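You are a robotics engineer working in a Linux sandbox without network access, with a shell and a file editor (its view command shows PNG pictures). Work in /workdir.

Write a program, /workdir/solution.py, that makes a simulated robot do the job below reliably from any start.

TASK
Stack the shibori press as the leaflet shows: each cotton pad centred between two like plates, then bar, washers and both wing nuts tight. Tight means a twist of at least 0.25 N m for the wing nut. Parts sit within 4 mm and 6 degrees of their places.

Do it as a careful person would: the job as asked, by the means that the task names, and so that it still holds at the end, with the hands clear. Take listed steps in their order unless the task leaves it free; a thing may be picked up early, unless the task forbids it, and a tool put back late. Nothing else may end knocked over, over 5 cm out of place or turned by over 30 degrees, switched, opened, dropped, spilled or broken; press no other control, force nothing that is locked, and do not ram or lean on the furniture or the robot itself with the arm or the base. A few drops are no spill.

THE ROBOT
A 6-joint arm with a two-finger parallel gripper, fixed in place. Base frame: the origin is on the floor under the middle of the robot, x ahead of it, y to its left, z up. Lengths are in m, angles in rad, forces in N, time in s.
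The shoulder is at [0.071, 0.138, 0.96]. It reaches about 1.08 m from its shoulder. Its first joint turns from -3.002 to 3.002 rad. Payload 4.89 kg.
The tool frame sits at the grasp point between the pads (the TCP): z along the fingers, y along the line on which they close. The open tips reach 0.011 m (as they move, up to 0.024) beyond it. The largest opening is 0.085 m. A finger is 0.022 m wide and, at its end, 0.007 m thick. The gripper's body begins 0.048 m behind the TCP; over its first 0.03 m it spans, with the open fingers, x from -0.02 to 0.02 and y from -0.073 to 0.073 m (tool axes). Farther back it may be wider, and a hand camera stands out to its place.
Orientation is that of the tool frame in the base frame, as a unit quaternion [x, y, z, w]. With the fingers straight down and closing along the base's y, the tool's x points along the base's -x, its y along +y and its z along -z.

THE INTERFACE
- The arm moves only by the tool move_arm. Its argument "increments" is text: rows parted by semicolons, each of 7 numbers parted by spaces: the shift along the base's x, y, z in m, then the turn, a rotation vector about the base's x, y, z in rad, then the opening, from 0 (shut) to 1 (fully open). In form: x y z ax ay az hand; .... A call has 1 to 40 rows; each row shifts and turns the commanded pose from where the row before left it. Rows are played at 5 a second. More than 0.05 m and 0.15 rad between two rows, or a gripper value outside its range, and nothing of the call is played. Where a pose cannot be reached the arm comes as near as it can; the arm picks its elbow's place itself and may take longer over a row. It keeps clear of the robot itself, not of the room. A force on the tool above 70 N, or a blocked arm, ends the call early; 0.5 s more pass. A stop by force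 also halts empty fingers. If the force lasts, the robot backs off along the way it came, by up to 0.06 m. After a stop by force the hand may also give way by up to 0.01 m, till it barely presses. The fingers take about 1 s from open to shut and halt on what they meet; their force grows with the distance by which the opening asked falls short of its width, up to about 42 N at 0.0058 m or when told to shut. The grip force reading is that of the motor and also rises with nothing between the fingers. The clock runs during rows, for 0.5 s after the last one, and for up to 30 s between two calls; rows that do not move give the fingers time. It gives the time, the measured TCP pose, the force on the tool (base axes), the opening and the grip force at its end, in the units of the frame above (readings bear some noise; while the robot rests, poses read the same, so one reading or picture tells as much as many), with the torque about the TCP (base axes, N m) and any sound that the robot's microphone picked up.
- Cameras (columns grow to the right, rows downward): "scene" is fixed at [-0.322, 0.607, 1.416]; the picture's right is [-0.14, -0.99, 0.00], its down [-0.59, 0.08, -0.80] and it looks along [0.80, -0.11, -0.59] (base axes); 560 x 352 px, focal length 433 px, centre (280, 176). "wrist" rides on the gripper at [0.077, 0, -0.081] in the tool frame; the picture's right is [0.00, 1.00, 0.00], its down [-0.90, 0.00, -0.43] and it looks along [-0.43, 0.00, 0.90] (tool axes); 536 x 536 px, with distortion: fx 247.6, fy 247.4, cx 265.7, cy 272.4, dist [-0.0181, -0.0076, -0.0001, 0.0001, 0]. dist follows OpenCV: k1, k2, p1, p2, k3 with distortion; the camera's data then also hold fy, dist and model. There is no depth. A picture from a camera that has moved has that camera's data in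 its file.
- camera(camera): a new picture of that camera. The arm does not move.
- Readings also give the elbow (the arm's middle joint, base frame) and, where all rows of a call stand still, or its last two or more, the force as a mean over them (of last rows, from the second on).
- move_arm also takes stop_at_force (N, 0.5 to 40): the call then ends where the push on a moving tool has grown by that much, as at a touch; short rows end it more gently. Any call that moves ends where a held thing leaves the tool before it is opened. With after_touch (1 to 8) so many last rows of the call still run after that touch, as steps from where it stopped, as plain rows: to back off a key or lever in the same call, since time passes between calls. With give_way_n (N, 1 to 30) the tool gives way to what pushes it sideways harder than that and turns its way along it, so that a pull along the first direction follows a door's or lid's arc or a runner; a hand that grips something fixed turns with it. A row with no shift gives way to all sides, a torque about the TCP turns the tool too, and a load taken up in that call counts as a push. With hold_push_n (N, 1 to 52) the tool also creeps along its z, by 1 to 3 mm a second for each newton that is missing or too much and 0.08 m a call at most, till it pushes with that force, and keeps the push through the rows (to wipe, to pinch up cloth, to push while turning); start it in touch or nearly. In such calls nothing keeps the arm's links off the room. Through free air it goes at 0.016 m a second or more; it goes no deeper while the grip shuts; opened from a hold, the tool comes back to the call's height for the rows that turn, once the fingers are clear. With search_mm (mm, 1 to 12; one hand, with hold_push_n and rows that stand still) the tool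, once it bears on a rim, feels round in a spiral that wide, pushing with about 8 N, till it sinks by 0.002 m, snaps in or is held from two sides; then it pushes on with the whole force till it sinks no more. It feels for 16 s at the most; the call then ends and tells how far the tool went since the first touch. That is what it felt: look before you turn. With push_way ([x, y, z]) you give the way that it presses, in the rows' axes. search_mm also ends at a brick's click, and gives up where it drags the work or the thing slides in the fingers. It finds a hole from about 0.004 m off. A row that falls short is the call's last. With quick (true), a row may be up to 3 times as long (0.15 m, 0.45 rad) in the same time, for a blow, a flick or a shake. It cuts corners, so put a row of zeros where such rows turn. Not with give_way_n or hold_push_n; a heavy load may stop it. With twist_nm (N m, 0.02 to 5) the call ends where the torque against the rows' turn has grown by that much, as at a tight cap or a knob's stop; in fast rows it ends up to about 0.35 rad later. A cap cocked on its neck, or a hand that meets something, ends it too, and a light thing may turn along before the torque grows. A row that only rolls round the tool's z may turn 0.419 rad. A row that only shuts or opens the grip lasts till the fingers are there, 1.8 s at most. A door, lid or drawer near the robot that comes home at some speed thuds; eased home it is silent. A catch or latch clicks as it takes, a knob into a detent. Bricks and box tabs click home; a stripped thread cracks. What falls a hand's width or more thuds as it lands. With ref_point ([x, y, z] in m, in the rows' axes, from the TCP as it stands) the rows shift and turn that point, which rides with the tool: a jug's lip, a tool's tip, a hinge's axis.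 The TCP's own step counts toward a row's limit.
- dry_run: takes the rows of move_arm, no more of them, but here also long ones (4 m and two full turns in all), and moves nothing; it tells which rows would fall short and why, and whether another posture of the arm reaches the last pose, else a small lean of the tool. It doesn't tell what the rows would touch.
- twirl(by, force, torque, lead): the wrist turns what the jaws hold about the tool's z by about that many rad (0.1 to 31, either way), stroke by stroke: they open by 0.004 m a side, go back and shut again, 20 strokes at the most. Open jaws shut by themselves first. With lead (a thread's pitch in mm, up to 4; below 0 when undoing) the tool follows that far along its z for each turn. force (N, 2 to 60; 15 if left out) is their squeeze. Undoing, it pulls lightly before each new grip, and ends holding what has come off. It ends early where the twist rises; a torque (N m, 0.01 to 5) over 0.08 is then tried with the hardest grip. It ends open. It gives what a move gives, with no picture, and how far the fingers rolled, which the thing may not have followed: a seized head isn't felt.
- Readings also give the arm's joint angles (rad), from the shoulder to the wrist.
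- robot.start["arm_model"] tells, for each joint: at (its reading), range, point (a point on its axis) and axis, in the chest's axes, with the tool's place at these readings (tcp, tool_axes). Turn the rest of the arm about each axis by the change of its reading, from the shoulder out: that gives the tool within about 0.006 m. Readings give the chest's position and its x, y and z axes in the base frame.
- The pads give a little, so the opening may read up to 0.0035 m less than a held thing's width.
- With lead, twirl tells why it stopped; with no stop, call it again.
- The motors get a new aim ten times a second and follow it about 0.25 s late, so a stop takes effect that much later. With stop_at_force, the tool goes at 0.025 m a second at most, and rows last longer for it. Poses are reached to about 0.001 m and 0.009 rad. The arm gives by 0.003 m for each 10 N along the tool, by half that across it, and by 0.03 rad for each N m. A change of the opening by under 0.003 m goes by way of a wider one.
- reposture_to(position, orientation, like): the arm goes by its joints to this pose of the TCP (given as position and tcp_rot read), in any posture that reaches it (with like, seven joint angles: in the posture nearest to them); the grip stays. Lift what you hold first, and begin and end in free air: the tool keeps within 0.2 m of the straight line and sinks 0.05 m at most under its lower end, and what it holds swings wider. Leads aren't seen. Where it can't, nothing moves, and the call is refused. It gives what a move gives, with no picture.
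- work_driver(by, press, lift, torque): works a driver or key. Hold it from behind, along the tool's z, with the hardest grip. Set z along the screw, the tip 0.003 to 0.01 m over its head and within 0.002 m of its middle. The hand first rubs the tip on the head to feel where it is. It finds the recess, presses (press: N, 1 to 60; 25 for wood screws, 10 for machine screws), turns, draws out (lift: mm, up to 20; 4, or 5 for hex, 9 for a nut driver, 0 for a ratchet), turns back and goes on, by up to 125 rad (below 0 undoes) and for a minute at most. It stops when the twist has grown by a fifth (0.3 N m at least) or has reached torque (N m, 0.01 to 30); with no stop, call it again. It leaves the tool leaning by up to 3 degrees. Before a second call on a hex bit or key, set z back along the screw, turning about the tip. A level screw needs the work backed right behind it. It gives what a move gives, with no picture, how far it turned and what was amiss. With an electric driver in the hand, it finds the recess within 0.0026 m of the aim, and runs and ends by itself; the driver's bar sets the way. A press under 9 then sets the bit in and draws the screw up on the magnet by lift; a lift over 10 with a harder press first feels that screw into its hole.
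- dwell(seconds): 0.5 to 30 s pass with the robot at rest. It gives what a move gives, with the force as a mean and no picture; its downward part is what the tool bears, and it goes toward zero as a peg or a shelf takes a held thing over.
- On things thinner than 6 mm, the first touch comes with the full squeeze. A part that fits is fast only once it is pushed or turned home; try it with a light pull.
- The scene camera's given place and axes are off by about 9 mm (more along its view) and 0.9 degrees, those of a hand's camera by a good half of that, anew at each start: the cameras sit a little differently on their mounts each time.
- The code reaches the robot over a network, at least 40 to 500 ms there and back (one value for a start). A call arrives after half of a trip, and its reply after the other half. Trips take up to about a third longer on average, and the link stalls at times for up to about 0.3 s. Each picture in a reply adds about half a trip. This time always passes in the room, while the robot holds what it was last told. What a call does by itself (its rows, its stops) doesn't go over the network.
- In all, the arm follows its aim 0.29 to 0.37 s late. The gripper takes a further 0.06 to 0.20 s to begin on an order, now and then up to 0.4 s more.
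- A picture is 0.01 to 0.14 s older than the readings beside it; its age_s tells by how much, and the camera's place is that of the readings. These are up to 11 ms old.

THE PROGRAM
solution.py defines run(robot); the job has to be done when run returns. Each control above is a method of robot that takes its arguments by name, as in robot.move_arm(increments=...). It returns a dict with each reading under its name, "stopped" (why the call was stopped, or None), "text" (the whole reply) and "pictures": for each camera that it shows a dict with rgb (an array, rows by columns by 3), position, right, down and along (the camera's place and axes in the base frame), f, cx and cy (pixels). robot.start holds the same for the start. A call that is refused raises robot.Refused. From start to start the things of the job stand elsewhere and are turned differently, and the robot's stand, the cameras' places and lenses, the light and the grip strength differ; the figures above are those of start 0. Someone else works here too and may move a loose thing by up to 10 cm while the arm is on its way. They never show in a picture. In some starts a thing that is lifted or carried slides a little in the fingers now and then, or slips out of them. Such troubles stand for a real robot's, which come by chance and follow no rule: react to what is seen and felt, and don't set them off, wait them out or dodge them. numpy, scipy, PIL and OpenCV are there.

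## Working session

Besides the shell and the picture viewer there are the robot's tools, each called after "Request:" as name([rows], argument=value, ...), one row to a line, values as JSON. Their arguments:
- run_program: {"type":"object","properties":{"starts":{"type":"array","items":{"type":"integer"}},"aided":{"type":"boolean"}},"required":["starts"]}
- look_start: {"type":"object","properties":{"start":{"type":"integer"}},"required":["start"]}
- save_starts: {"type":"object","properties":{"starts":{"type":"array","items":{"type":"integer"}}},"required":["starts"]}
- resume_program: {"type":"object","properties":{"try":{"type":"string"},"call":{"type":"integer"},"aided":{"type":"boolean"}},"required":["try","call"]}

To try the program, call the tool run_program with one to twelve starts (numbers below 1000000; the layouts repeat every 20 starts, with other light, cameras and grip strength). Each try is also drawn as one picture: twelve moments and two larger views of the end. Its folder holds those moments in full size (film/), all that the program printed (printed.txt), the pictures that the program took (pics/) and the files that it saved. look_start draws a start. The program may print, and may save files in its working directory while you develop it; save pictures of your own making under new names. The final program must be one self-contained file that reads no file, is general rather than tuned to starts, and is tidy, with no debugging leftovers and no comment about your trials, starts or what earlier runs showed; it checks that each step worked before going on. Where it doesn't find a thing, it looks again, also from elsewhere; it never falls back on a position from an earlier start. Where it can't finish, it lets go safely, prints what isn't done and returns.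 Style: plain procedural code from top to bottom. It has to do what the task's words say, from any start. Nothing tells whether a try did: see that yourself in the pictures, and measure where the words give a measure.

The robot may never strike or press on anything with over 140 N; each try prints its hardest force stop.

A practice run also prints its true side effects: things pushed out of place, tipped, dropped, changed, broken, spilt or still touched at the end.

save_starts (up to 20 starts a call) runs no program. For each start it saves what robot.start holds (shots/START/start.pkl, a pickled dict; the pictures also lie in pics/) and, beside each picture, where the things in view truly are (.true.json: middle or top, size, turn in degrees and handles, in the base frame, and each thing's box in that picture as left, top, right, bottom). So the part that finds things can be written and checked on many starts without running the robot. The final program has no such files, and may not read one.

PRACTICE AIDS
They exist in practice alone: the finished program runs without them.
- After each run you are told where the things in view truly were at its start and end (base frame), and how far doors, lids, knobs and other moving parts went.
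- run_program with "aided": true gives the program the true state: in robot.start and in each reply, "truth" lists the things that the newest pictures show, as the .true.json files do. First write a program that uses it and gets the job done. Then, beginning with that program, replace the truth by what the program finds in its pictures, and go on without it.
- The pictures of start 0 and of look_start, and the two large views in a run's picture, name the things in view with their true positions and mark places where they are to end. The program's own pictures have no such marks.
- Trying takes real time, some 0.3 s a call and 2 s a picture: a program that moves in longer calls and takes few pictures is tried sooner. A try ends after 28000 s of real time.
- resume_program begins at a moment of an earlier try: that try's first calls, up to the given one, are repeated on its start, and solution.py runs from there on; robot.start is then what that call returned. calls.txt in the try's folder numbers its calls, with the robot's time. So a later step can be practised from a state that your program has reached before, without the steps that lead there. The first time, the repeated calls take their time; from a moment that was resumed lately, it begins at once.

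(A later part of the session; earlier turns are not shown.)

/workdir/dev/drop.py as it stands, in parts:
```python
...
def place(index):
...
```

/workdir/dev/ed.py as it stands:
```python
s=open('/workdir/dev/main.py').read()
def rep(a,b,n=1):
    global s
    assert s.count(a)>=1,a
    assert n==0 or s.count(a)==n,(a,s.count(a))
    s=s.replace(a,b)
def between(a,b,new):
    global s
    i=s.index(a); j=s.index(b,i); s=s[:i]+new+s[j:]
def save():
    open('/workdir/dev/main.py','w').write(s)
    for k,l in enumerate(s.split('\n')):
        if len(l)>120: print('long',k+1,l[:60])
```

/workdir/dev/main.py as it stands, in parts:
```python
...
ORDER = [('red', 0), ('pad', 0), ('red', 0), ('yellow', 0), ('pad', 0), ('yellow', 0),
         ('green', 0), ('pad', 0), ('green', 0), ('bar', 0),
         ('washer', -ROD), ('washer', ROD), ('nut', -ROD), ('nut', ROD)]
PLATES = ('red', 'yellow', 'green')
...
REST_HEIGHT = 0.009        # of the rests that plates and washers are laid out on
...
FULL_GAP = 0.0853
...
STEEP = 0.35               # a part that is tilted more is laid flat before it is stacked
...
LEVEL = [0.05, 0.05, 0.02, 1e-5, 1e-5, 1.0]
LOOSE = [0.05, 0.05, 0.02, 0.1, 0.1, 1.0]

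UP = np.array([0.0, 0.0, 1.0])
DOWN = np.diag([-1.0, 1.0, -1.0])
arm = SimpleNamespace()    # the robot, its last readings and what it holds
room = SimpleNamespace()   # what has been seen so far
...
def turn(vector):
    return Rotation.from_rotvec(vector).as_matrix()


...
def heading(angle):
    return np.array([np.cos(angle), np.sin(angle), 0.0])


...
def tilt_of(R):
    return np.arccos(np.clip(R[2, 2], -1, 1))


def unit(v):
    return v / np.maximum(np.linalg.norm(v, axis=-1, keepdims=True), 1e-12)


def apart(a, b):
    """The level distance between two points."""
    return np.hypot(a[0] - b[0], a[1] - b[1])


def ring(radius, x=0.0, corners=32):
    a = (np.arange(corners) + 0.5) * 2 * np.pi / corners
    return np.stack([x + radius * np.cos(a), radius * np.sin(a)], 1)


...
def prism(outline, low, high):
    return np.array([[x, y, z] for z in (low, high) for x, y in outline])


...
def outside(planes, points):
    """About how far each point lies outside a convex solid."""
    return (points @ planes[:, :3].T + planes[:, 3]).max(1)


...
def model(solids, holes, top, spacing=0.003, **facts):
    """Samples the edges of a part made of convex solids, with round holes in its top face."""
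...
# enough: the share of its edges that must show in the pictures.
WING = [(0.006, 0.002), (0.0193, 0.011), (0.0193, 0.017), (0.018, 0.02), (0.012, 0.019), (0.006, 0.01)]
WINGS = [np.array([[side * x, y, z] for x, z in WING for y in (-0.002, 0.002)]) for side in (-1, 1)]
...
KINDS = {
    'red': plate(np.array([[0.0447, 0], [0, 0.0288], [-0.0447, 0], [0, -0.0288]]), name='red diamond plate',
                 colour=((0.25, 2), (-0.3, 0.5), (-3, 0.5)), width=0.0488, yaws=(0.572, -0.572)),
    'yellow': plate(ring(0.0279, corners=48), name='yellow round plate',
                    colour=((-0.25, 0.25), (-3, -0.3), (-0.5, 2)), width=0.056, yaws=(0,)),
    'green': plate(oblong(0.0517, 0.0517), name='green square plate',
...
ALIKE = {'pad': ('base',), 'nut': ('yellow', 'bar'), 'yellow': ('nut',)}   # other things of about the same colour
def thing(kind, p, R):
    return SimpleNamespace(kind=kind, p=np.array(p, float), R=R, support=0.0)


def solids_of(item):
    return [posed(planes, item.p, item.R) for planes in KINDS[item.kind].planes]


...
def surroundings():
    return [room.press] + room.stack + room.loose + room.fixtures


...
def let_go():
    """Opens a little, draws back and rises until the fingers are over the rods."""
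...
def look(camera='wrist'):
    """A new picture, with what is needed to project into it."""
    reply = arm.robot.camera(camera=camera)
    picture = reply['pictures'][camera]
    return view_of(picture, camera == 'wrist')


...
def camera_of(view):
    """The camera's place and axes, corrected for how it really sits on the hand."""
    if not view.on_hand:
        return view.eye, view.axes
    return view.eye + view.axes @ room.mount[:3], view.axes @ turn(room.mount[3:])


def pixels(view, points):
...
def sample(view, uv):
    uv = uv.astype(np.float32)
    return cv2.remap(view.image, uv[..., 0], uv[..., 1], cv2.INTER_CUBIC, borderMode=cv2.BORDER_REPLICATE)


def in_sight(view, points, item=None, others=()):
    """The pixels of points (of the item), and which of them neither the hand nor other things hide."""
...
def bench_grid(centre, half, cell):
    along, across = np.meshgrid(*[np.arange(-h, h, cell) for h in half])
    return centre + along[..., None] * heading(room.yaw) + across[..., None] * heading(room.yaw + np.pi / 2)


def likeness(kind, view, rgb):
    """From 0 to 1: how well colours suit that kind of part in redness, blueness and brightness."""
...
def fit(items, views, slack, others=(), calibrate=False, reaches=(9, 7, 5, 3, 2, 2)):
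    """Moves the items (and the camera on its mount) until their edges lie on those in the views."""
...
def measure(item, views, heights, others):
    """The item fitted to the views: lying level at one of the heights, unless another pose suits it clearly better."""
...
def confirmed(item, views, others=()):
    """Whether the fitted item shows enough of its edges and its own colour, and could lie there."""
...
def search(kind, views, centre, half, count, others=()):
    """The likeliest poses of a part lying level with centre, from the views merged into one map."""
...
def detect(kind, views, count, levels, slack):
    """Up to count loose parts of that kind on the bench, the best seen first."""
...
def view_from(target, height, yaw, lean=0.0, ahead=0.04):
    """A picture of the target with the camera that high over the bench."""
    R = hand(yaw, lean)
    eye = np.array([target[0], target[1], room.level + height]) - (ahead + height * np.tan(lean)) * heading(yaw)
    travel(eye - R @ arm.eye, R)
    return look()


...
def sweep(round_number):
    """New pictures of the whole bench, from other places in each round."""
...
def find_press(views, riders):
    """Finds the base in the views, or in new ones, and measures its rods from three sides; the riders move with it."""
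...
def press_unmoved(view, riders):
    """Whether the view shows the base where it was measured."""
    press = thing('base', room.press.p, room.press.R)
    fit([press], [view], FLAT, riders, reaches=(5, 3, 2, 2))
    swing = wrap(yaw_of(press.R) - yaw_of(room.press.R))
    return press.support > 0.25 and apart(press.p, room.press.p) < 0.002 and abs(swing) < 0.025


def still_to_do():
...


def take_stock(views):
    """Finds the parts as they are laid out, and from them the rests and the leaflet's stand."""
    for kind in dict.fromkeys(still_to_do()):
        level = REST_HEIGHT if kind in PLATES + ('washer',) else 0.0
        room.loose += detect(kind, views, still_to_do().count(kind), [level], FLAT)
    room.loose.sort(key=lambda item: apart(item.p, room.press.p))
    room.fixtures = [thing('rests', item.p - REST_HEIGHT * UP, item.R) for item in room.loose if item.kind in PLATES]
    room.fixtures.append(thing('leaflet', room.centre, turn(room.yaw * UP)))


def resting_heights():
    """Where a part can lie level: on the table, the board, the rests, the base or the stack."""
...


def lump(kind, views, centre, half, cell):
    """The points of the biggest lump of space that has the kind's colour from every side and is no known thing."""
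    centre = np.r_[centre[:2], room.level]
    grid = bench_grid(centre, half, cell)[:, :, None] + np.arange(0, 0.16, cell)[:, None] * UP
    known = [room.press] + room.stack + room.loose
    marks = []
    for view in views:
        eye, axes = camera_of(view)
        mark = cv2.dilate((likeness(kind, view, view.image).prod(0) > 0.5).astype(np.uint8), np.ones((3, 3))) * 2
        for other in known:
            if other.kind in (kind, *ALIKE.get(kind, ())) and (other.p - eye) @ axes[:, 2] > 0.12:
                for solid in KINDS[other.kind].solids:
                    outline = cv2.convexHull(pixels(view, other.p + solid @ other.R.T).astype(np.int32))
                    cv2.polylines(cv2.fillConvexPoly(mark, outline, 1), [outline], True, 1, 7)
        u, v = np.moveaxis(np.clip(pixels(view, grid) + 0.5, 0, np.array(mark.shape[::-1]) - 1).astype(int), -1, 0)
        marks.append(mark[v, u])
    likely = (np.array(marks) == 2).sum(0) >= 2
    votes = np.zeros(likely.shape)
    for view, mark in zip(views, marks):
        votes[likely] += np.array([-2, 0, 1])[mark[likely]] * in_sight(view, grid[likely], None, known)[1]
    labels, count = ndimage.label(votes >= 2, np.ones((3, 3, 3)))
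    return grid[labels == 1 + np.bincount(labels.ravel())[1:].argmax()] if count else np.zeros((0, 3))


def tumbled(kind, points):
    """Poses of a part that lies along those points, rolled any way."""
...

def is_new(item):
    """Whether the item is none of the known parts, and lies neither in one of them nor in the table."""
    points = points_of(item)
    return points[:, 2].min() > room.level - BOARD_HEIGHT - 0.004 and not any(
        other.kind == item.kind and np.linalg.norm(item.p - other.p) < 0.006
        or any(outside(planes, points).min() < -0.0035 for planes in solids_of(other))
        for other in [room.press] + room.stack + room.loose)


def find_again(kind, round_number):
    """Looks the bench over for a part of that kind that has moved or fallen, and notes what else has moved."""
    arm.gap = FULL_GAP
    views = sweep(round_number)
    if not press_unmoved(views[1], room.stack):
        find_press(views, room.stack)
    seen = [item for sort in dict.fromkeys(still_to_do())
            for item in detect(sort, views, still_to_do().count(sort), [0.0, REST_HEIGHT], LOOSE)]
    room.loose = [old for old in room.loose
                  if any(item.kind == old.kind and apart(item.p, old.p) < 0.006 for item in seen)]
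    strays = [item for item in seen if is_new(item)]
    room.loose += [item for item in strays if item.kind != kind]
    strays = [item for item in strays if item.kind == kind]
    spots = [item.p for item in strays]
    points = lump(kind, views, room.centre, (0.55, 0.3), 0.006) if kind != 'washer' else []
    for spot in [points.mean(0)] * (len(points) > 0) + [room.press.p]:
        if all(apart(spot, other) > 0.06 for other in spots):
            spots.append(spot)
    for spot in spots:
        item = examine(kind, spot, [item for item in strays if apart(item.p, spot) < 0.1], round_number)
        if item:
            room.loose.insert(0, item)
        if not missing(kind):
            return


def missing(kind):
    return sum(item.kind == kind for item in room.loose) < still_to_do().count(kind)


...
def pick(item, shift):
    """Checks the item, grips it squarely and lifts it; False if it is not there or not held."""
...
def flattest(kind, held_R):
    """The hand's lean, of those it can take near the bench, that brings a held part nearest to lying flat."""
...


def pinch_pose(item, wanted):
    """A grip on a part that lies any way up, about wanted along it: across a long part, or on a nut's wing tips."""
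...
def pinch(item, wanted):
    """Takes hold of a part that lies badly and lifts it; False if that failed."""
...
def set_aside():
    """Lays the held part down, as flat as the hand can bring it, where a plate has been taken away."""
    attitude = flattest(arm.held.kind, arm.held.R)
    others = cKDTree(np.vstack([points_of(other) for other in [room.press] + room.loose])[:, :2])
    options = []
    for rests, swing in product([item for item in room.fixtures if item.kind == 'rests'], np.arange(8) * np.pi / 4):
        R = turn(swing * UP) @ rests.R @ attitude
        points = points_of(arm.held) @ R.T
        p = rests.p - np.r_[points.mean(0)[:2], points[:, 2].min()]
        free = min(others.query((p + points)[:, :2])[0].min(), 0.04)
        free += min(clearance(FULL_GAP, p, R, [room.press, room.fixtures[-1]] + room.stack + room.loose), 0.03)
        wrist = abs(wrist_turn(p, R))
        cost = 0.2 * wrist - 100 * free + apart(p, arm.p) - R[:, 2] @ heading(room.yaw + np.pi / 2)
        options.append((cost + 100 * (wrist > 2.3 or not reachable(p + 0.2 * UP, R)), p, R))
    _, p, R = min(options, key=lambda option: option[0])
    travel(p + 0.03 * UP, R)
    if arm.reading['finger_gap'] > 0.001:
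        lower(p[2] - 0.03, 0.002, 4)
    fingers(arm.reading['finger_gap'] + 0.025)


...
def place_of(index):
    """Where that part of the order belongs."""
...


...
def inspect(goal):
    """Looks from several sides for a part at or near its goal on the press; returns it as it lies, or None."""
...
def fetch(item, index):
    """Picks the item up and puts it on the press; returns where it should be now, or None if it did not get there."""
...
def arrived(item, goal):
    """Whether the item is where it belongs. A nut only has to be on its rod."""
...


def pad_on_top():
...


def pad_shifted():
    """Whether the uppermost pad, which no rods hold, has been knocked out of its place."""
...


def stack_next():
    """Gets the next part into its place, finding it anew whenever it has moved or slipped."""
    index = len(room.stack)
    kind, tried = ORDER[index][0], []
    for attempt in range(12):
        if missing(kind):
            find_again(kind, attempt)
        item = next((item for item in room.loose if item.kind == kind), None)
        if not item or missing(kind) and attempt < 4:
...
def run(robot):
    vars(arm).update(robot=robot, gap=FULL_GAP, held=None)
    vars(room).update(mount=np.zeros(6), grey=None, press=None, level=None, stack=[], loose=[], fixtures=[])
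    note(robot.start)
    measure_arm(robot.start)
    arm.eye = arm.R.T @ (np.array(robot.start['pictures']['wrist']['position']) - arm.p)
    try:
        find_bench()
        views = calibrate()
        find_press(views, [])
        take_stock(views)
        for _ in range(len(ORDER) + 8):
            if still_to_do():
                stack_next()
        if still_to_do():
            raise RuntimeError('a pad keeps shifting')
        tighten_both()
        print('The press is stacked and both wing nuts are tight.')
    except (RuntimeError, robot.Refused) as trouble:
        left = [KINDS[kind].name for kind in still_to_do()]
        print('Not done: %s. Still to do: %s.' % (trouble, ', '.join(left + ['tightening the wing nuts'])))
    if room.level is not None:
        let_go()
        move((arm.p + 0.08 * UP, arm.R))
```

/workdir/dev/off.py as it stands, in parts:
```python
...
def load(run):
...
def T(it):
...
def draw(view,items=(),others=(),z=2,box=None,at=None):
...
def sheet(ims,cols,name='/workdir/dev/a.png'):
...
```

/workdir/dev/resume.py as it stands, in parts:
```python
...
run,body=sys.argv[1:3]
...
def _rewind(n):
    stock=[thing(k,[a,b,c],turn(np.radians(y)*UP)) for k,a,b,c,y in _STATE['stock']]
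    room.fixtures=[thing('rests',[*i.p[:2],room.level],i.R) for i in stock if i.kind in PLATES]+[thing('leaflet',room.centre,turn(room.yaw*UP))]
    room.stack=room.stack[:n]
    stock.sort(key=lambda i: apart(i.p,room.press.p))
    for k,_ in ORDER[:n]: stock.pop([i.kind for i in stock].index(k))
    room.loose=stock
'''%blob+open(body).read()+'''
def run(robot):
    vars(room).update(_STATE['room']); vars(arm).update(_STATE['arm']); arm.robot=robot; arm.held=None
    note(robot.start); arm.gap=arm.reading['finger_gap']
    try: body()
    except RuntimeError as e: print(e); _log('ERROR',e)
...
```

View /workdir/dev/a.png

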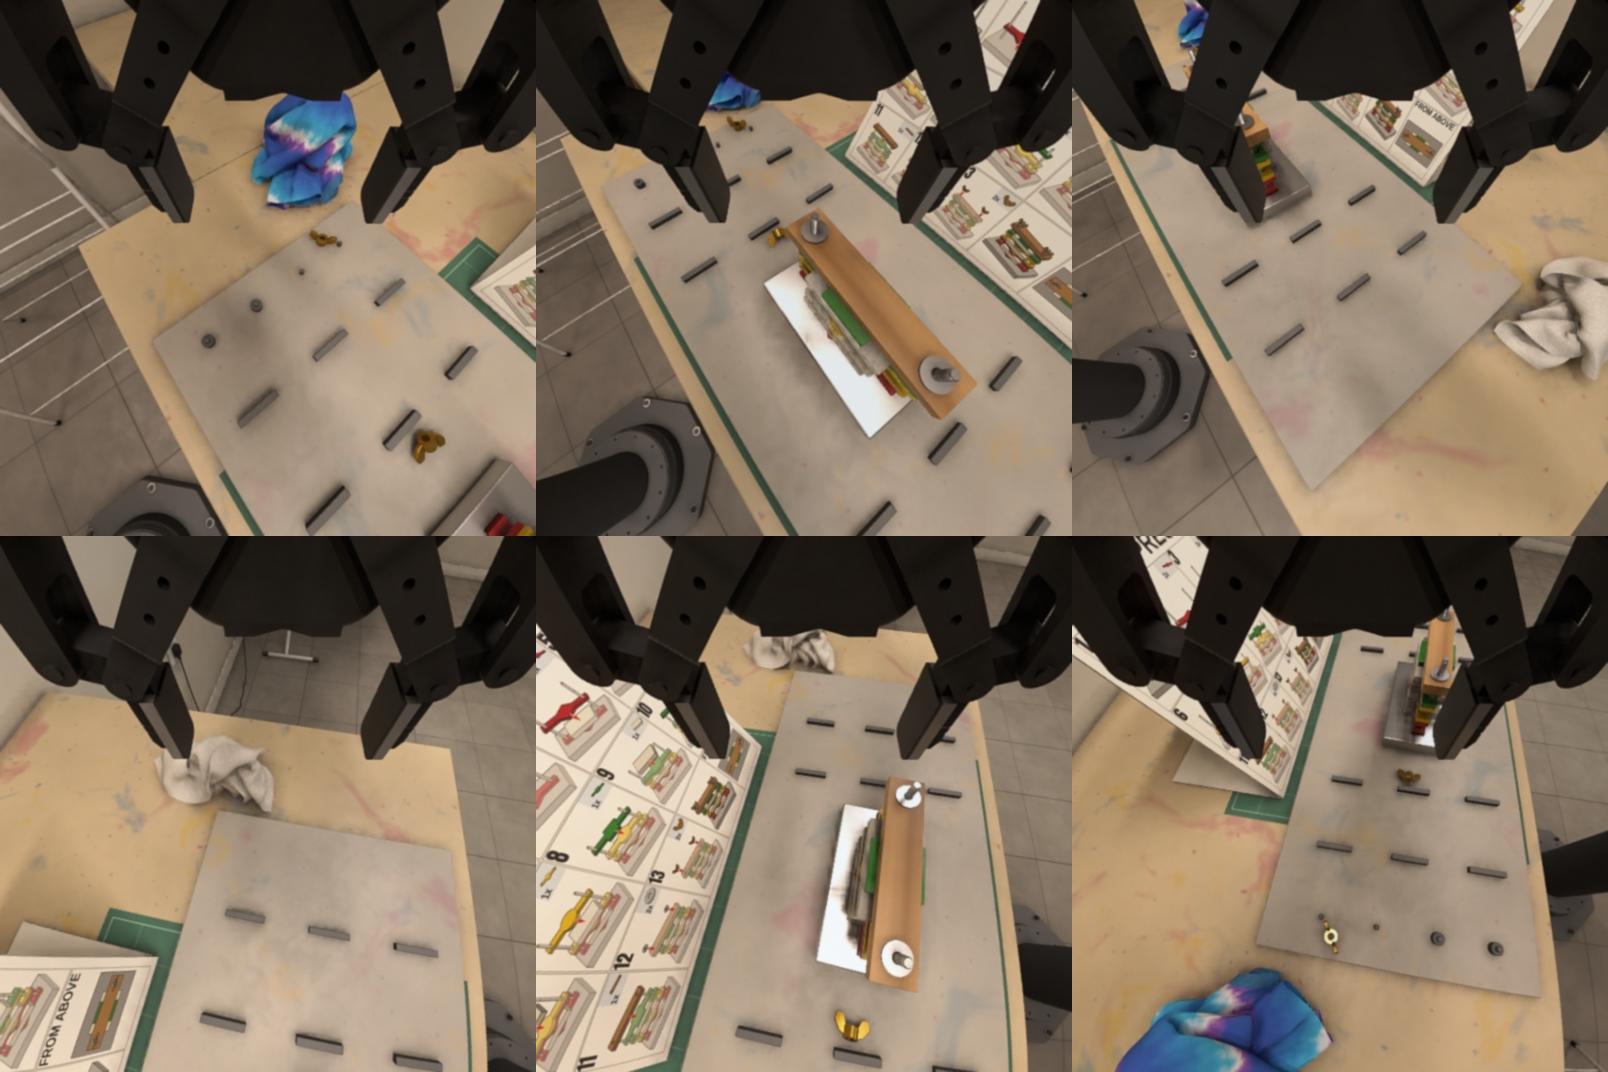

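View /workdir/dev/b.png

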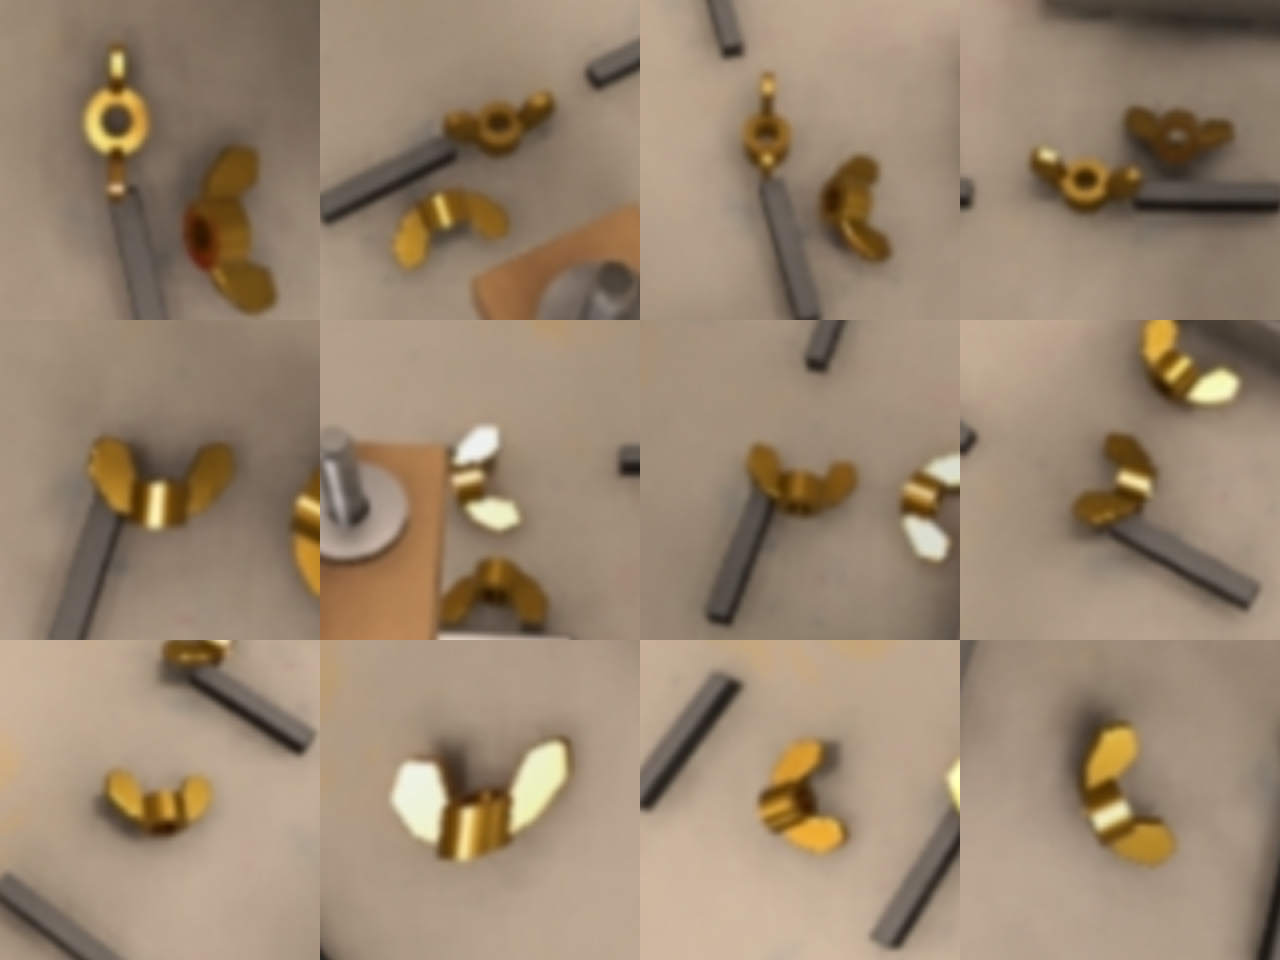

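```bash
cd /workdir/dev && cat > t13.py <<'E'
from off import *
V,L=load('018_start28')
views=V[97:101]
known=[room.press]+room.stack
pts=lump('nut',views,np.array([0.4995,0.5319,0.759]),(0.14,0.14),0.003)
G=tumbled('nut',pts)
for g in G: fit([g],views,LOOSE,known)
G.sort(key=lambda g:-g.support)
for g in G[:6]: print(T(g),g.R[:,2]*100)
it=measure(G[0],views,resting_heights(),known); print(T(it),it.R[:,2]*100)
sheet([draw(v,[it],known,z=6,box=(320,320)) for v in views],4)
room.loose=[]
p,R,gap=pinch_pose(it,0); print(p*1e3,R*100)
H=R.T@it.R
A=flattest('nut',H); print(A*100,(A@H)*100)
E
python3 t13.py; grep -n . /workdir/runs/018_start28/calls.txt | awk -F'[ :]+' '$0 ~ /./' | sed -n '530,560p' | cut -c1-200
```

```text
nut(492.0 538.7 755.6 y3.4 t94.3 s0.39) [ 51.9 -85.2  -7.4]
nut(490.8 539.1 763.2 y3.9 t76.4 s0.34) [ 59.7 -76.7  23.5]
nut(490.7 540.4 756.9 y-15.5 t110.6 s0.33) [ 36.9 -86.  -35.2]
nut(489.1 539.5 748.3 y-1.9 t59.2 s0.32) [ 77.1 -38.   51.1]
nut(488.0 539.0 748.0 y-0.4 t62.0 s0.30) [ 82.9 -30.4  47. ]
nut(498.0 529.7 756.4 y95.8 t90.4 s0.29) [-58.5  81.1  -0.7]
nut(491.8 538.1 755.5 y34.4 t91.5 s0.51) [ 57.7 -81.6  -2.6]
[493.  536.4 771.1] [[ 33.6 -81.6  47. ]
 [-47.5 -57.8 -66.4]
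 [ 81.3   0.  -58.2]]
[[-58.2   0.  -81.3]
 [  0.  100.    0. ]
 [ 81.3   0.  -58.2]] [[   0.    -2.6 -100. ]
 [-100.    -1.5    0. ]
 [  -1.5  100.    -2.6]]
530:530 1404.4 s move_arm
531:531 1404.5 s camera
532:532 1408.0 s move_arm
533:533 1408.2 s camera
534:534 1411.7 s move_arm
535:535 1411.8 s camera
536:536 1415.2 s move_arm
537:537 1415.4 s camera
538:538 1431.5 s move_arm
539:539 1438.9 s move_arm
540:540 1441.8 s move_arm
541:541 1443.0 s move_arm
542:542 1444.2 s move_arm
543:543 1445.4 s move_arm
544:544 1447.0 s move_arm
545:545 1449.0 s move_arm
546:546 1450.8 s move_arm
547:547 1454.9 s move_arm
548:548 1462.3 s move_arm
549:549 1466.7 s move_arm
550:550 1468.7 s move_arm
551:551 1470.2 s move_arm
552:552 1473.0 s move_arm
553:553 1480.0 s move_arm
554:554 1480.1 s camera
555:555 1483.4 s move_arm
556:556 1483.5 s camera
557:557 1486.6 s move_arm
558:558 1486.7 s camera
559:559 1490.2 s move_arm
560:560 1490.3 s camera
```

View /workdir/dev/a.png

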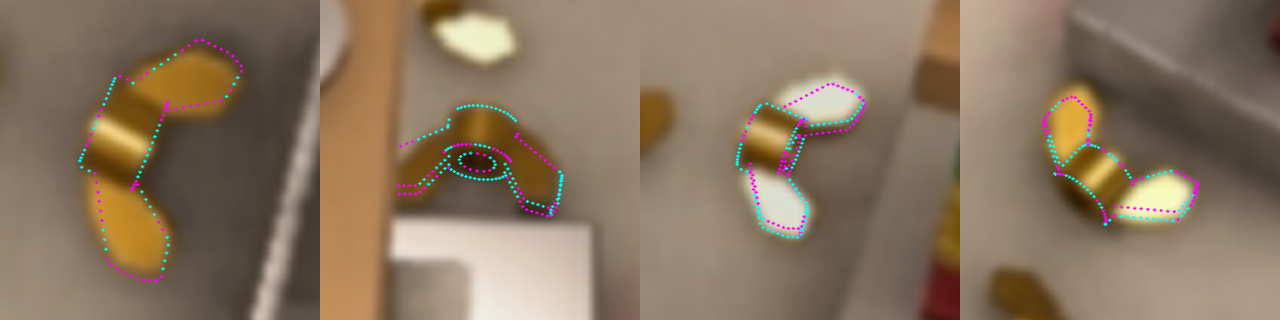

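```bash
cd /workdir/dev && cat > t13.py <<'E'
from off import *
V,L=load('018_start28')
views=V[97:101]
known=[room.press]+room.stack
it=thing('nut',[0.4918,0.5381,0.7555],turn(np.radians(34.4)*UP)@turn([np.radians(91.5),0,0]))
fit([it],views,LOOSE,known); print(T(it),it.R[:,1])
ims=[]
X,Z=np.meshgrid(np.arange(-0.024,0.024,0.0001),np.arange(0.026,-0.004,-0.0001))
for v in views[:1]+views[2:]:
    P=it.p+np.stack([X,0*X+0.002*np.sign(it.R[2,1]),Z],-1)@it.R.T
    im=np.clip(sample(v,pixels(v,P)),0,255).astype(np.uint8).copy()
    for x in range(-20,21,5): cv2.line(im,(240+x*10,0),(240+x*10,300),(90,90,255),1)
    for z in range(0,26,5): cv2.line(im,(0,260-z*10),(480,260-z*10),(90,90,255),1)
    for s in(-1,1): cv2.polylines(im,[np.array([[240+s*x*1e4,260-z*1e4] for x,z in WING]).astype(np.int32)],True,(0,255,255))
    ims.append(im)
views=V[105:106]+V[106:107]
sheet(ims,3)
E
python3 t13.py
```

```text
nut(491.9 538.1 755.6 y44.0 t91.1 s0.57) [-0.1 -0.1  1. ]
```

View /workdir/dev/a.png

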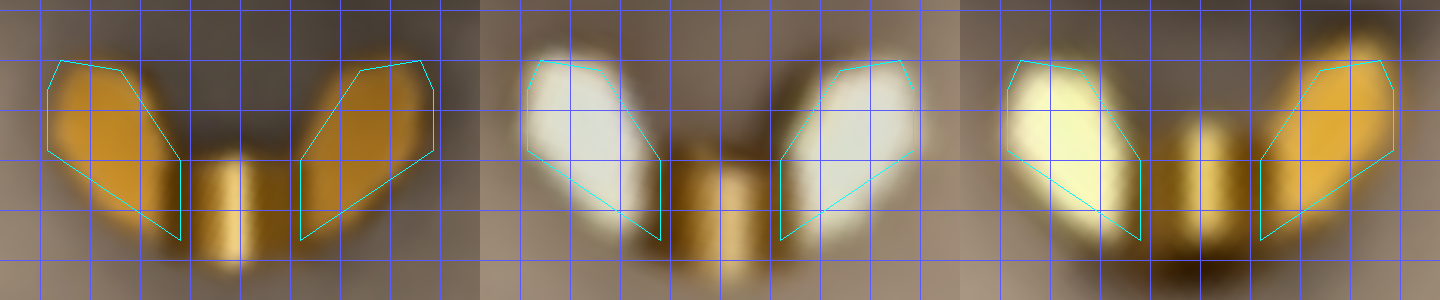

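```bash
cd /workdir/dev && cat > t13.py <<'E'
from off import *
V,L=load('018_start28')
known=[room.press]+room.stack
old=vars(KINDS['nut'])
def setwing(W,th=0.002):
    wings=[np.array([[s*x,y,z] for x,z in W for y in(-th,th)]) for s in(-1,1)]
    KINDS['nut']=model([prism(ring(0.008,corners=24),0,0.01)]+wings,[(0,0.0041)],0.01,0.0015,**{k:old[k] for k in('name','height','colour','width','yaws','tips','enough')})
W=np.array([(6,1.5),(13,4.8),(19.3,12.5),(18.2,19.5),(12,20),(6,10.5)])/1e3
setwing(W)
cases=[]
def best(views,c,mask=None):
    pts=lump('nut',views,np.array(c),(0.022,0.022),0.002)
    pts=pts[pts[:,2]<0.78]
    G=tumbled('nut',pts)
    for g in G: fit([g],views,LOOSE,known); fit([g],views,LOOSE,known)
    g=max(G,key=lambda g:g.support); print(T(g),len(pts)); cases.append((g,views))
room.loose=[]
best(V[97:101],[0.495,0.534,0.757]); best(V[97:101],[0.462,0.56,0.757])
room.loose=[thing('nut',[0.4643,0.5748,0.7481],turn(np.radians(29.8)*UP))]
best(V[64:68],[0.457,0.537,0.757]); cases.append((room.loose[0],V[64:68]))
def score(W,th):
    setwing(W,th); s=[]
    for g,views in cases:
        h=thing('nut',g.p,g.R); fit([h],views,[.05,.05,.02,.5,.5,1],known,reaches=(3,2,2)); s.append(h.support)
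    return np.mean(s),s
print('old',score(np.array(WING),0.002))
x=np.r_[W.ravel(),0.002]; b=score(W,0.002); print(b)
for st in (0.0008,0.0004):
  for rep in range(2):
    for i in range(len(x)):
        if i in (0,10): continue
        for d in(st,-st):
            y=x.copy(); y[i]+=d*(0.5 if i==12 else 1)
            s=score(y[:12].reshape(6,2),y[12])
            if s[0]>b[0]+0.001: x,b=y,s; break
    print(x*1e3,b)
setwing(x[:12].reshape(6,2),x[12])
ims=[]
for g,views in cases:
    fit([g],views,[.05,.05,.02,.5,.5,1],known,reaches=(3,2,2)); print(T(g)); ims+=[draw(v,[g],known,z=5,box=(260,260)) for v in views]
sheet(ims,4)
E
time python3 t13.py
```

```text
nut(491.9 538.4 755.1 y19.0 t93.6 s0.47) 648
nut(460.1 563.6 755.4 y16.1 t95.9 s0.34) 600
nut(452.6 543.4 760.6 y35.8 t120.5 s0.65) 1075
old (np.float64(0.5523148542996816), [np.float64(0.5597687370866348), np.float64(0.35948873152103233), np.float64(0.6051752503898452), np.float64(0.6848266982012144)])
(np.float64(0.5861575003445192), [np.float64(0.6391080875399952), np.float64(0.35306151119160745), np.float64(0.6534582608094044), np.float64(0.6990021418370695)])
[ 6.   1.5 13.   4.8 18.5 12.5 18.2 20.3 11.2 20.   6.  10.5  2. ] (np.float64(0.5982887852890857), [np.float64(0.6502281207768993), np.float64(0.3592485195226755), np.float64(0.6354964069733786), np.float64(0.7481820938833892)])
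[ 6.   1.5 13.   4.8 18.5 12.5 18.2 20.3 11.2 20.   6.  10.5  2. ] (np.float64(0.5982887852890857), [np.float64(0.6502281207768993), np.float64(0.3592485195226755), np.float64(0.6354964069733786), np.float64(0.7481820938833892)])
[ 6.   1.1 13.   4.4 18.5 12.5 18.2 20.3 11.2 20.   6.  10.5  2. ] (np.float64(0.6015565156035849), [np.float64(0.6431953899056047), np.float64(0.3651329932906871), np.float64(0.651922921404963), np.float64(0.7459747578130851)])
[ 6.   1.1 13.   4.4 18.5 12.5 18.2 20.3 11.2 20.   6.  10.5  2. ] (np.float64(0.6015565156035849), [np.float64(0.6431953899056047), np.float64(0.3651329932906871), np.float64(0.651922921404963), np.float64(0.7459747578130851)])
nut(492.2 538.3 755.7 y48.7 t90.9 s0.64)
nut(459.9 564.2 755.1 y14.5 t97.5 s0.37)
nut(452.5 543.3 760.7 y37.0 t121.1 s0.65)
nut(463.9 574.6 748.8 y30.4 t1.2 s0.75)
real	0m33.476s
user	0m33.542s
sys	0m0.432s
```

View /workdir/dev/a.png

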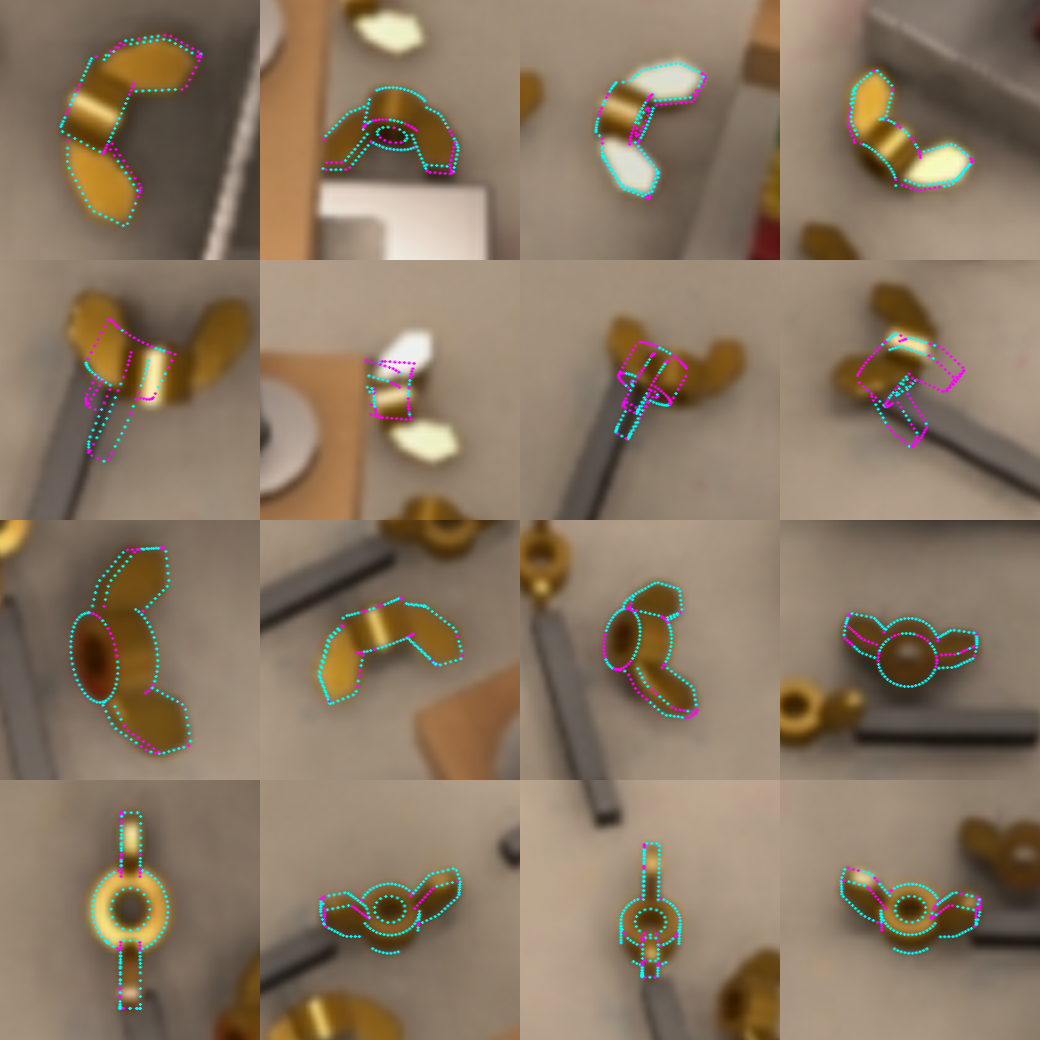

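```bash
cd /workdir/dev && cat > e1.py <<'E'
from ed import *
rep("WING = [(0.006, 0.002), (0.0193, 0.011), (0.0193, 0.017), (0.018, 0.02), (0.012, 0.019), (0.006, 0.01)]",
    "WING = [(0.006, 0.0012), (0.013, 0.0045), (0.019, 0.0125), (0.0182, 0.02), (0.0114, 0.02), (0.006, 0.0105)]")
rep("LOOSE = [0.05, 0.05, 0.02, 0.1, 0.1, 1.0]\n","LOOSE = [0.05, 0.05, 0.02, 0.1, 0.1, 1.0]\nFREE = [0.05, 0.05, 0.02, 0.6, 0.6, 1.0]\n")
between("def lump(","def is_new(",'''def lumps(kind, views, centre, half, cell):
    """The lumps of space, biggest first, that have the kind's colour from every side and are no known thing."""
    centre = np.r_[centre[:2], room.level]
    grid = bench_grid(centre, half, cell)[:, :, None] + np.arange(0, 0.16, cell)[:, None] * UP
    known = [room.press, room.leaflet] + room.stack + room.loose
    # A pixel is marked 2 if it has the colour, 0 if not, and 1 if it glares or shows a known thing of that colour.
    marks = []
    for view in views:
        eye, axes = camera_of(view)
        glare = (kind != 'pad') & (view.image.min(2) > 1.1 * view.grey.max())
        mark = np.maximum(2 * (likeness(kind, view, view.image).prod(0) > 0.5), glare).astype(np.uint8)
        mark = cv2.dilate(mark, np.ones((3, 3)))
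        for other in known:
            if other.kind in (kind, *ALIKE.get(kind, ())) and (other.p - eye) @ axes[:, 2] > 0.12:
                for solid in KINDS[other.kind].solids:
                    outline = cv2.convexHull(pixels(view, other.p + solid @ other.R.T).astype(np.int32))
                    cv2.polylines(cv2.fillConvexPoly(mark, outline, 1), [outline], True, 1, 7)
        u, v = np.moveaxis(np.clip(pixels(view, grid) + 0.5, 0, np.array(mark.shape[::-1]) - 1).astype(int), -1, 0)
        marks.append(mark[v, u])
    likely = (np.array(marks) == 2).sum(0) >= 2
    likely[likely] = outside(solids_of(room.leaflet)[0], grid[likely]) > 0.015
    votes = np.zeros(likely.shape)
    for view, mark in zip(views, marks):
        votes[likely] += np.array([-2, 0, 1])[mark[likely]] * in_sight(view, grid[likely], None, known)[1]
    labels, _ = ndimage.label(votes >= 2, np.ones((3, 3, 3)))
    sizes = np.bincount(labels.ravel())[1:]
    return [grid[labels == 1 + k] for k in np.argsort(-sizes)[:3] if sizes[k] * cell ** 3 > 5e-7]


def tumbled(kind, points):
    """Poses of a part that fills those points, rolled any way."""
    if kind == 'nut':
        directions, rolls = [heading(a) for a in np.arange(12) * np.pi / 6], (0.6, 1.57, 2.1, 2.8)
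    else:
        directions = np.linalg.svd(points - points.mean(0), full_matrices=False)[2][:1]
        rolls = np.arange(-1.4, 1.6, 0.35)
    poses = []
    for along, roll in product(directions, rolls):
        across = unit(np.cross(UP, along))
        R = np.array([along, across, np.cross(along, across)]).T @ turn([roll, 0, 0])
        poses.append(thing(kind, points.mean(0) - 0.45 * KINDS[kind].height * R[:, 2], R))
    return poses


def identify(kind, views, spot, hints):
    """A part of that kind, not known yet, that the views show lying any way up near the spot; or None."""
    known = [room.press] + room.stack + room.loose
    guesses = list(hints)
    for height in resting_heights()[1:]:
        guesses += search(kind, views, np.r_[spot[:2], height], (0.14, 0.14), 2, known)
    for points in lumps(kind, views, spot, (0.14, 0.14), 0.003)[:2] if kind != 'washer' else ():
        guesses += tumbled(kind, points)
    for guess in guesses:
        fit([guess], views, FREE, known)
    for guess in sorted(guesses, key=lambda item: -item.support)[:6]:
        item = measure(guess, views, resting_heights(), known)
        if confirmed(item, views, known) and is_new(item):
            return item
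    return None


def examine(kind, spot, hints, round_number):
    """Looks at a spot from four sides and notes the missing parts of that kind that lie there."""
    arm.gap = FULL_GAP
    out = room.yaw + np.pi / 2 + (0.0, 0.25, -0.25)[round_number % 3]
    views = [view_from(spot, 0.29, out + swing, ahead=ahead)
             for swing, ahead in ((0, 0.0), (1.3, 0.17), (0, 0.17), (-1.3, 0.17))]
    while missing(kind):
        item = identify(kind, views, spot, hints)
        if not item:
            return
        room.loose.insert(0, item)


''')
between("def find_again(","def missing(",'''def find_again(kind, round_number):
    """Looks for a part of that kind that has moved or fallen: where the hand left it, then all over the bench."""
    if room.lost_at is not None:
        examine(kind, room.lost_at, [], round_number)
        room.lost_at = None
        if not missing(kind):
            return
    arm.gap = FULL_GAP
    views = sweep(round_number)
    if not press_unmoved(views[1], room.stack):
        find_press(views, room.stack)
    seen = [item for sort in dict.fromkeys(still_to_do())
            for item in detect(sort, views, still_to_do().count(sort), [0.0, REST_HEIGHT], LOOSE)]
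    room.loose = [old for old in room.loose if tilt_of(old.R) > STEEP
                  or any(item.kind == old.kind and apart(item.p, old.p) < 0.006 for item in seen)]
    strays = [item for item in seen if is_new(item)]
    room.loose += [item for item in strays if item.kind != kind]
    strays = [item for item in strays if item.kind == kind]
    coloured = lumps(kind, views, room.centre, (0.55, 0.3), 0.006) if kind != 'washer' else []
    examined = []
    for spot in [item.p for item in strays] + [points.mean(0) for points in coloured] + [room.press.p]:
        if missing(kind) and all(apart(spot, other) > 0.06 for other in examined):
            examined.append(spot)
            examine(kind, spot, [item for item in strays if apart(item.p, spot) < 0.1], round_number)


''')
rep("    room.fixtures.append(thing('leaflet', room.centre, turn(room.yaw * UP)))\n","    room.leaflet = thing('leaflet', room.centre, turn(room.yaw * UP))\n")
rep("room.fixtures = [thing('rests'","room.rests = [thing('rests'")
rep("return [room.press] + room.stack + room.loose + room.fixtures","return [room.press, room.leaflet] + room.stack + room.loose + room.rests")
rep("product([item for item in room.fixtures if item.kind == 'rests'], np.arange(8) * np.pi / 4)","product(room.rests, np.arange(8) * np.pi / 4)")
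rep("[room.press, room.fixtures[-1]]","[room.press, room.leaflet]")
rep("stack=[], loose=[], fixtures=[])","stack=[], loose=[], lost_at=None)")
save()
E
python3 e1.py
cat > t13.py <<'E'
from off import *
import time
V,L=load('018_start28')
room.leaflet=room.fixtures[-1]; room.rests=room.fixtures[:-1]
for k,c in ((97,[0.4995,0.5319,0.759]),(64,[0.464,0.575,0.75]),(101,[0.557,0.42,0.75]),(11,[0.557,0.42,0.75]),(87,[0.557,0.42,0.75])):
    room.loose=[]
    for n in range(2):
        t=time.time(); it=identify('nut',V[k:k+4],np.array(c),[]); print(k,T(it),'%.1f'%(time.time()-t))
        if not it: break
        room.loose.append(it)
for k in (1,15,29,43,77,91,105,119,133):
    room.loose=[thing('nut',[0.3419,0.7639,0.7483],turn(-0.24*UP))] if k<60 else []
    print(k,[(len(p),p.mean(0)*1e3) for p in lumps('nut',V[k:k+6],room.centre,(0.55,0.3),0.006)])
E
python3 t13.py
```

```text
97 nut(491.9 538.1 756.0 y53.1 t91.1 s0.64) 20.1
97 nut(456.3 551.7 755.7 y166.0 t86.3 s0.63) 19.8
64 nut(464.3 574.8 748.1 y-150.3 t0.0 s0.69) 22.1
64 nut(452.6 543.4 760.7 y35.7 t121.0 s0.66) 19.8
101 nut(491.7 538.3 756.4 y51.7 t92.2 s0.63) 16.6
101 None 12.7
11 None 9.0
87 nut(507.1 541.6 757.5 y-16.9 t105.7 s0.49) 18.1
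87 None 9.4
1 [(46, array([457.8, 537.8, 755.4])), (15, array([755.4, 513.8, 824.1])), (11, array([417.2, 968.1, 763.3]))]
15 [(31, array([459.4, 540.6, 755.8])), (9, array([611.7, 720.2, 871.4])), (6, array([426.7, 901.5, 752.1]))]
29 [(39, array([459. , 538.9, 755.8])), (13, array([773. , 468.2, 852.4])), (9, array([963.7, 317.1, 750.7]))]
43 [(44, array([457.7, 537.5, 755.6])), (18, array([750. , 520.6, 823.4])), (9, array([417. , 969.7, 760.1]))]
77 [(60, array([499.1, 531.4, 758.1])), (45, array([461.3, 560. , 758.6])), (12, array([770.2, 468.7, 856.1]))]
91 [(54, array([499.7, 532. , 759.5])), (45, array([461. , 560.4, 759. ])), (12, array([417.1, 969.1, 760.1]))]
105 [(42, array([396.9, 584.4, 757.1])), (28, array([463.3, 558.2, 756. ])), (10, array([611.2, 721.2, 871.7]))]
119 [(46, array([396.7, 585.7, 758.5])), (44, array([461.5, 559.2, 758.7])), (8, array([763.9, 470.8, 863.6]))]
133 [(47, array([461. , 559.5, 758.7])), (40, array([395.3, 583.2, 756.9])), (11, array([417.2, 968.8, 761.2]))]
```

```bash
cd /workdir/dev && cat > e1.py <<'E'
from ed import *
between("def examine(","def is_new(",'''def examine(kind, spot, hints, round_number):
    """Looks at a spot from four sides, again if a tilted part lies well off it, and notes the part that it finds."""
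    arm.gap = FULL_GAP
    out = room.yaw + np.pi / 2 + (0.0, 0.25, -0.25)[round_number % 3]
    for _ in range(2):
        views = [view_from(spot, 0.29, out + swing, ahead=ahead)
                 for swing, ahead in ((0, 0.0), (1.3, 0.17), (0, 0.17), (-1.3, 0.17))]
        item = identify(kind, views, spot, hints)
        if not item or tilt_of(item.R) < STEEP or apart(item.p, spot) < 0.06:
            break
        spot, hints = item.p, [item]
    if item:
        room.loose.insert(0, item)


''')
between("def find_again(","    views = sweep(round_number)\n    if not press_unmoved(views[1]",'''def find_again(kind, round_number):
    """Looks the bench over for a part of that kind that has moved or fallen, and notes what else has moved."""
    arm.gap = FULL_GAP
''')
rep(", lost_at=None)",")")
between("def stack_next(","def run(",'''def bring(item, attempt, failures):
    """Takes one step with the item: to its place, or to a free spot if it lies badly. Returns it if it is in place."""
    index = len(room.stack)
    if tilt_of(item.R) > STEEP or failures > 1 and not KINDS[item.kind].small:
        if pinch(item, (0, 0.06, -0.06)[failures % 3]):
            set_aside()
    elif pad_on_top() and apart(item.p, room.press.p) < 0.1:
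        if pick(item, 0.0):
            set_aside()
    elif attempt and pad_on_top() and pad_shifted():
        return item
    else:
        goal = fetch(item, index)
        let_go()
        return inspect(goal) if goal else None
    let_go()
    return None


def stack_next():
    """Gets the next part into its place, finding it anew whenever it has moved or slipped."""
    index = len(room.stack)
    kind, tried = ORDER[index][0], []
    for attempt in range(12):
        if missing(kind):
            find_again(kind, attempt)
        item = next((item for item in room.loose if item.kind == kind), None)
        if not item or missing(kind) and attempt < 3:
            continue
        room.loose = [other for other in room.loose if other is not item]
        if not arrived(item, place_of(index)):
            failures = sum(apart(item.p, spot) < 0.005 for spot in tried)
            tried.append(item.p)
            if tilt_of(item.R) > STEEP or failures > 1 and not KINDS[kind].small:
                goal = pinch(item, (0, 0.06, -0.06)[failures % 3]) and set_aside()
            elif pad_on_top() and apart(item.p, room.press.p) < 0.1:
                goal = pick(item, 0.0) and set_aside()
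            elif attempt and pad_on_top() and pad_shifted():
                room.loose.append(item)
                room.stack.pop()
                return
            else:
                goal = fetch(item, index)
            let_go()
            item = inspect(goal) if goal else None
        if item and arrived(item, place_of(index)):
            room.stack.append(item)
            return
        examine(kind, arm.p, [item] if item else [], attempt)
    raise RuntimeError('the %s could not be put in its place' % KINDS[kind].name)


''')
between("def bring(","def stack_next(","")
save()
E
python3 e1.py
sed -i "s/^_hook('lump'.*/_hook('lumps', lambda r, k, v, c, h, cell: _log('  lumps', k, [(len(p), p.mean(0) * 1e3) for p in r]))/; s/^_hook('examine'.*/_hook('identify', lambda r, k, v, s, h: _log('  EXAMINE', k, s * 1e3, len(_views) - 4, _t(r), [_t(x) for x in h]))/" tail.py
python3 - <<'E'
s=open('/workdir/dev/resume.py').read()
s=s.replace("room.fixtures=[thing('rests',[*i.p[:2],room.level],i.R) for i in stock if i.kind in PLATES]+[thing('leaflet',room.centre,turn(room.yaw*UP))]","room.rests=[thing('rests',[*i.p[:2],room.level],i.R) for i in stock if i.kind in PLATES]; room.leaflet=thing('leaflet',room.centre,turn(room.yaw*UP))")
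open('/workdir/dev/resume.py','w').write(s)
E
cat > b2.py <<'E'
_DROPS={12:4}; _SEED=1; _SPAN=(0.1,0.9)
def body():
    _rewind(12)
    global run_down, set_aside
    run_down=lambda *a: None
    sa=set_aside
    def set_aside():
        look(); sa(); look()
    stack_next()
    look()
E
cd /workdir && python3 dev/resume.py 014_start28 dev/b2.py dev/drop.py && python3 -c "import solution"
```

```text
(no output)
```

Request:
resume_program(try="014_start28", call=293)

```text
start 28: the program ran to its end; ended at 1435 s after 216 calls; force stops 0; side effects: none; picture: runs/019_start28/film.png
truly, at the start (base frame, m): press base middle [0.557, 0.42, 0.824], turned 132.0 degrees; red diamond plate middle [0.394, 0.585, 0.762], turned -45.0 degrees; pleated cotton pad middle [0.732, 0.091, 0.756], turned -135.0 degrees; red diamond plate middle [0.631, 0.2, 0.762], turned -45.0 degrees; yellow round plate middle [0.468, 0.659, 0.762], turned -45.0 degrees; pleated cotton pad middle [0.815, 0.174, 0.756], turned -135.0 degrees; yellow round plate middle [0.78, 0.348, 0.762], turned -45.0 degrees; green square plate middle [0.32, 0.511, 0.762], turned -45.0 degrees; pleated cotton pad middle [0.898, 0.258, 0.756], turned -135.0 degrees; green square plate middle [0.705, 0.274, 0.762], turned -45.0 degrees; clamp bar middle [0.483, 0.362, 0.756], turned -45.0 degrees; steel washer middle [0.214, 0.61, 0.759], turned 135.0 degrees; steel washer middle [0.263, 0.659, 0.759], turned 135.0 degrees; wing nut middle [0.316, 0.712, 0.759], turned 135.0 degrees; wing nut middle [0.341, 0.764, 0.759], turned -12.0 degrees; press board middle [0.555, 0.435, 0.751], turned -45.0 degrees
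truly, at the end (base frame, m): press base middle [0.558, 0.419, 0.824], turned 132.0 degrees; red diamond plate middle [0.557, 0.419, 0.775], turned -48.0 degrees; pleated cotton pad middle [0.56, 0.419, 0.815], turned 132.0 degrees; red diamond plate middle [0.558, 0.42, 0.797], turned -48.0 degrees; yellow round plate middle [0.559, 0.419, 0.826], turned 132.0 degrees; pleated cotton pad middle [0.558, 0.42, 0.786], turned 132.0 degrees; yellow round plate middle [0.558, 0.419, 0.805], turned -48.0 degrees; green square plate middle [0.559, 0.419, 0.856], turned 132.0 degrees; pleated cotton pad middle [0.559, 0.42, 0.845], turned 132.0 degrees; green square plate middle [0.559, 0.419, 0.834], turned -48.0 degrees; clamp bar middle [0.559, 0.42, 0.867], turned -48.0 degrees; steel washer middle [0.605, 0.368, 0.876], turned 16.0 degrees; steel washer middle [0.511, 0.471, 0.876], turned 37.0 degrees; wing nut middle [0.477, 0.5, 0.757], turned -85.0 degrees; wing nut middle [0.341, 0.763, 0.759], turned -12.0 degrees; press board middle [0.555, 0.434, 0.751], turned -45.0 degrees
the wing nut could not be put in its place
end 1434.7 [' 712.6 PLACE FAILED 12 p']
```

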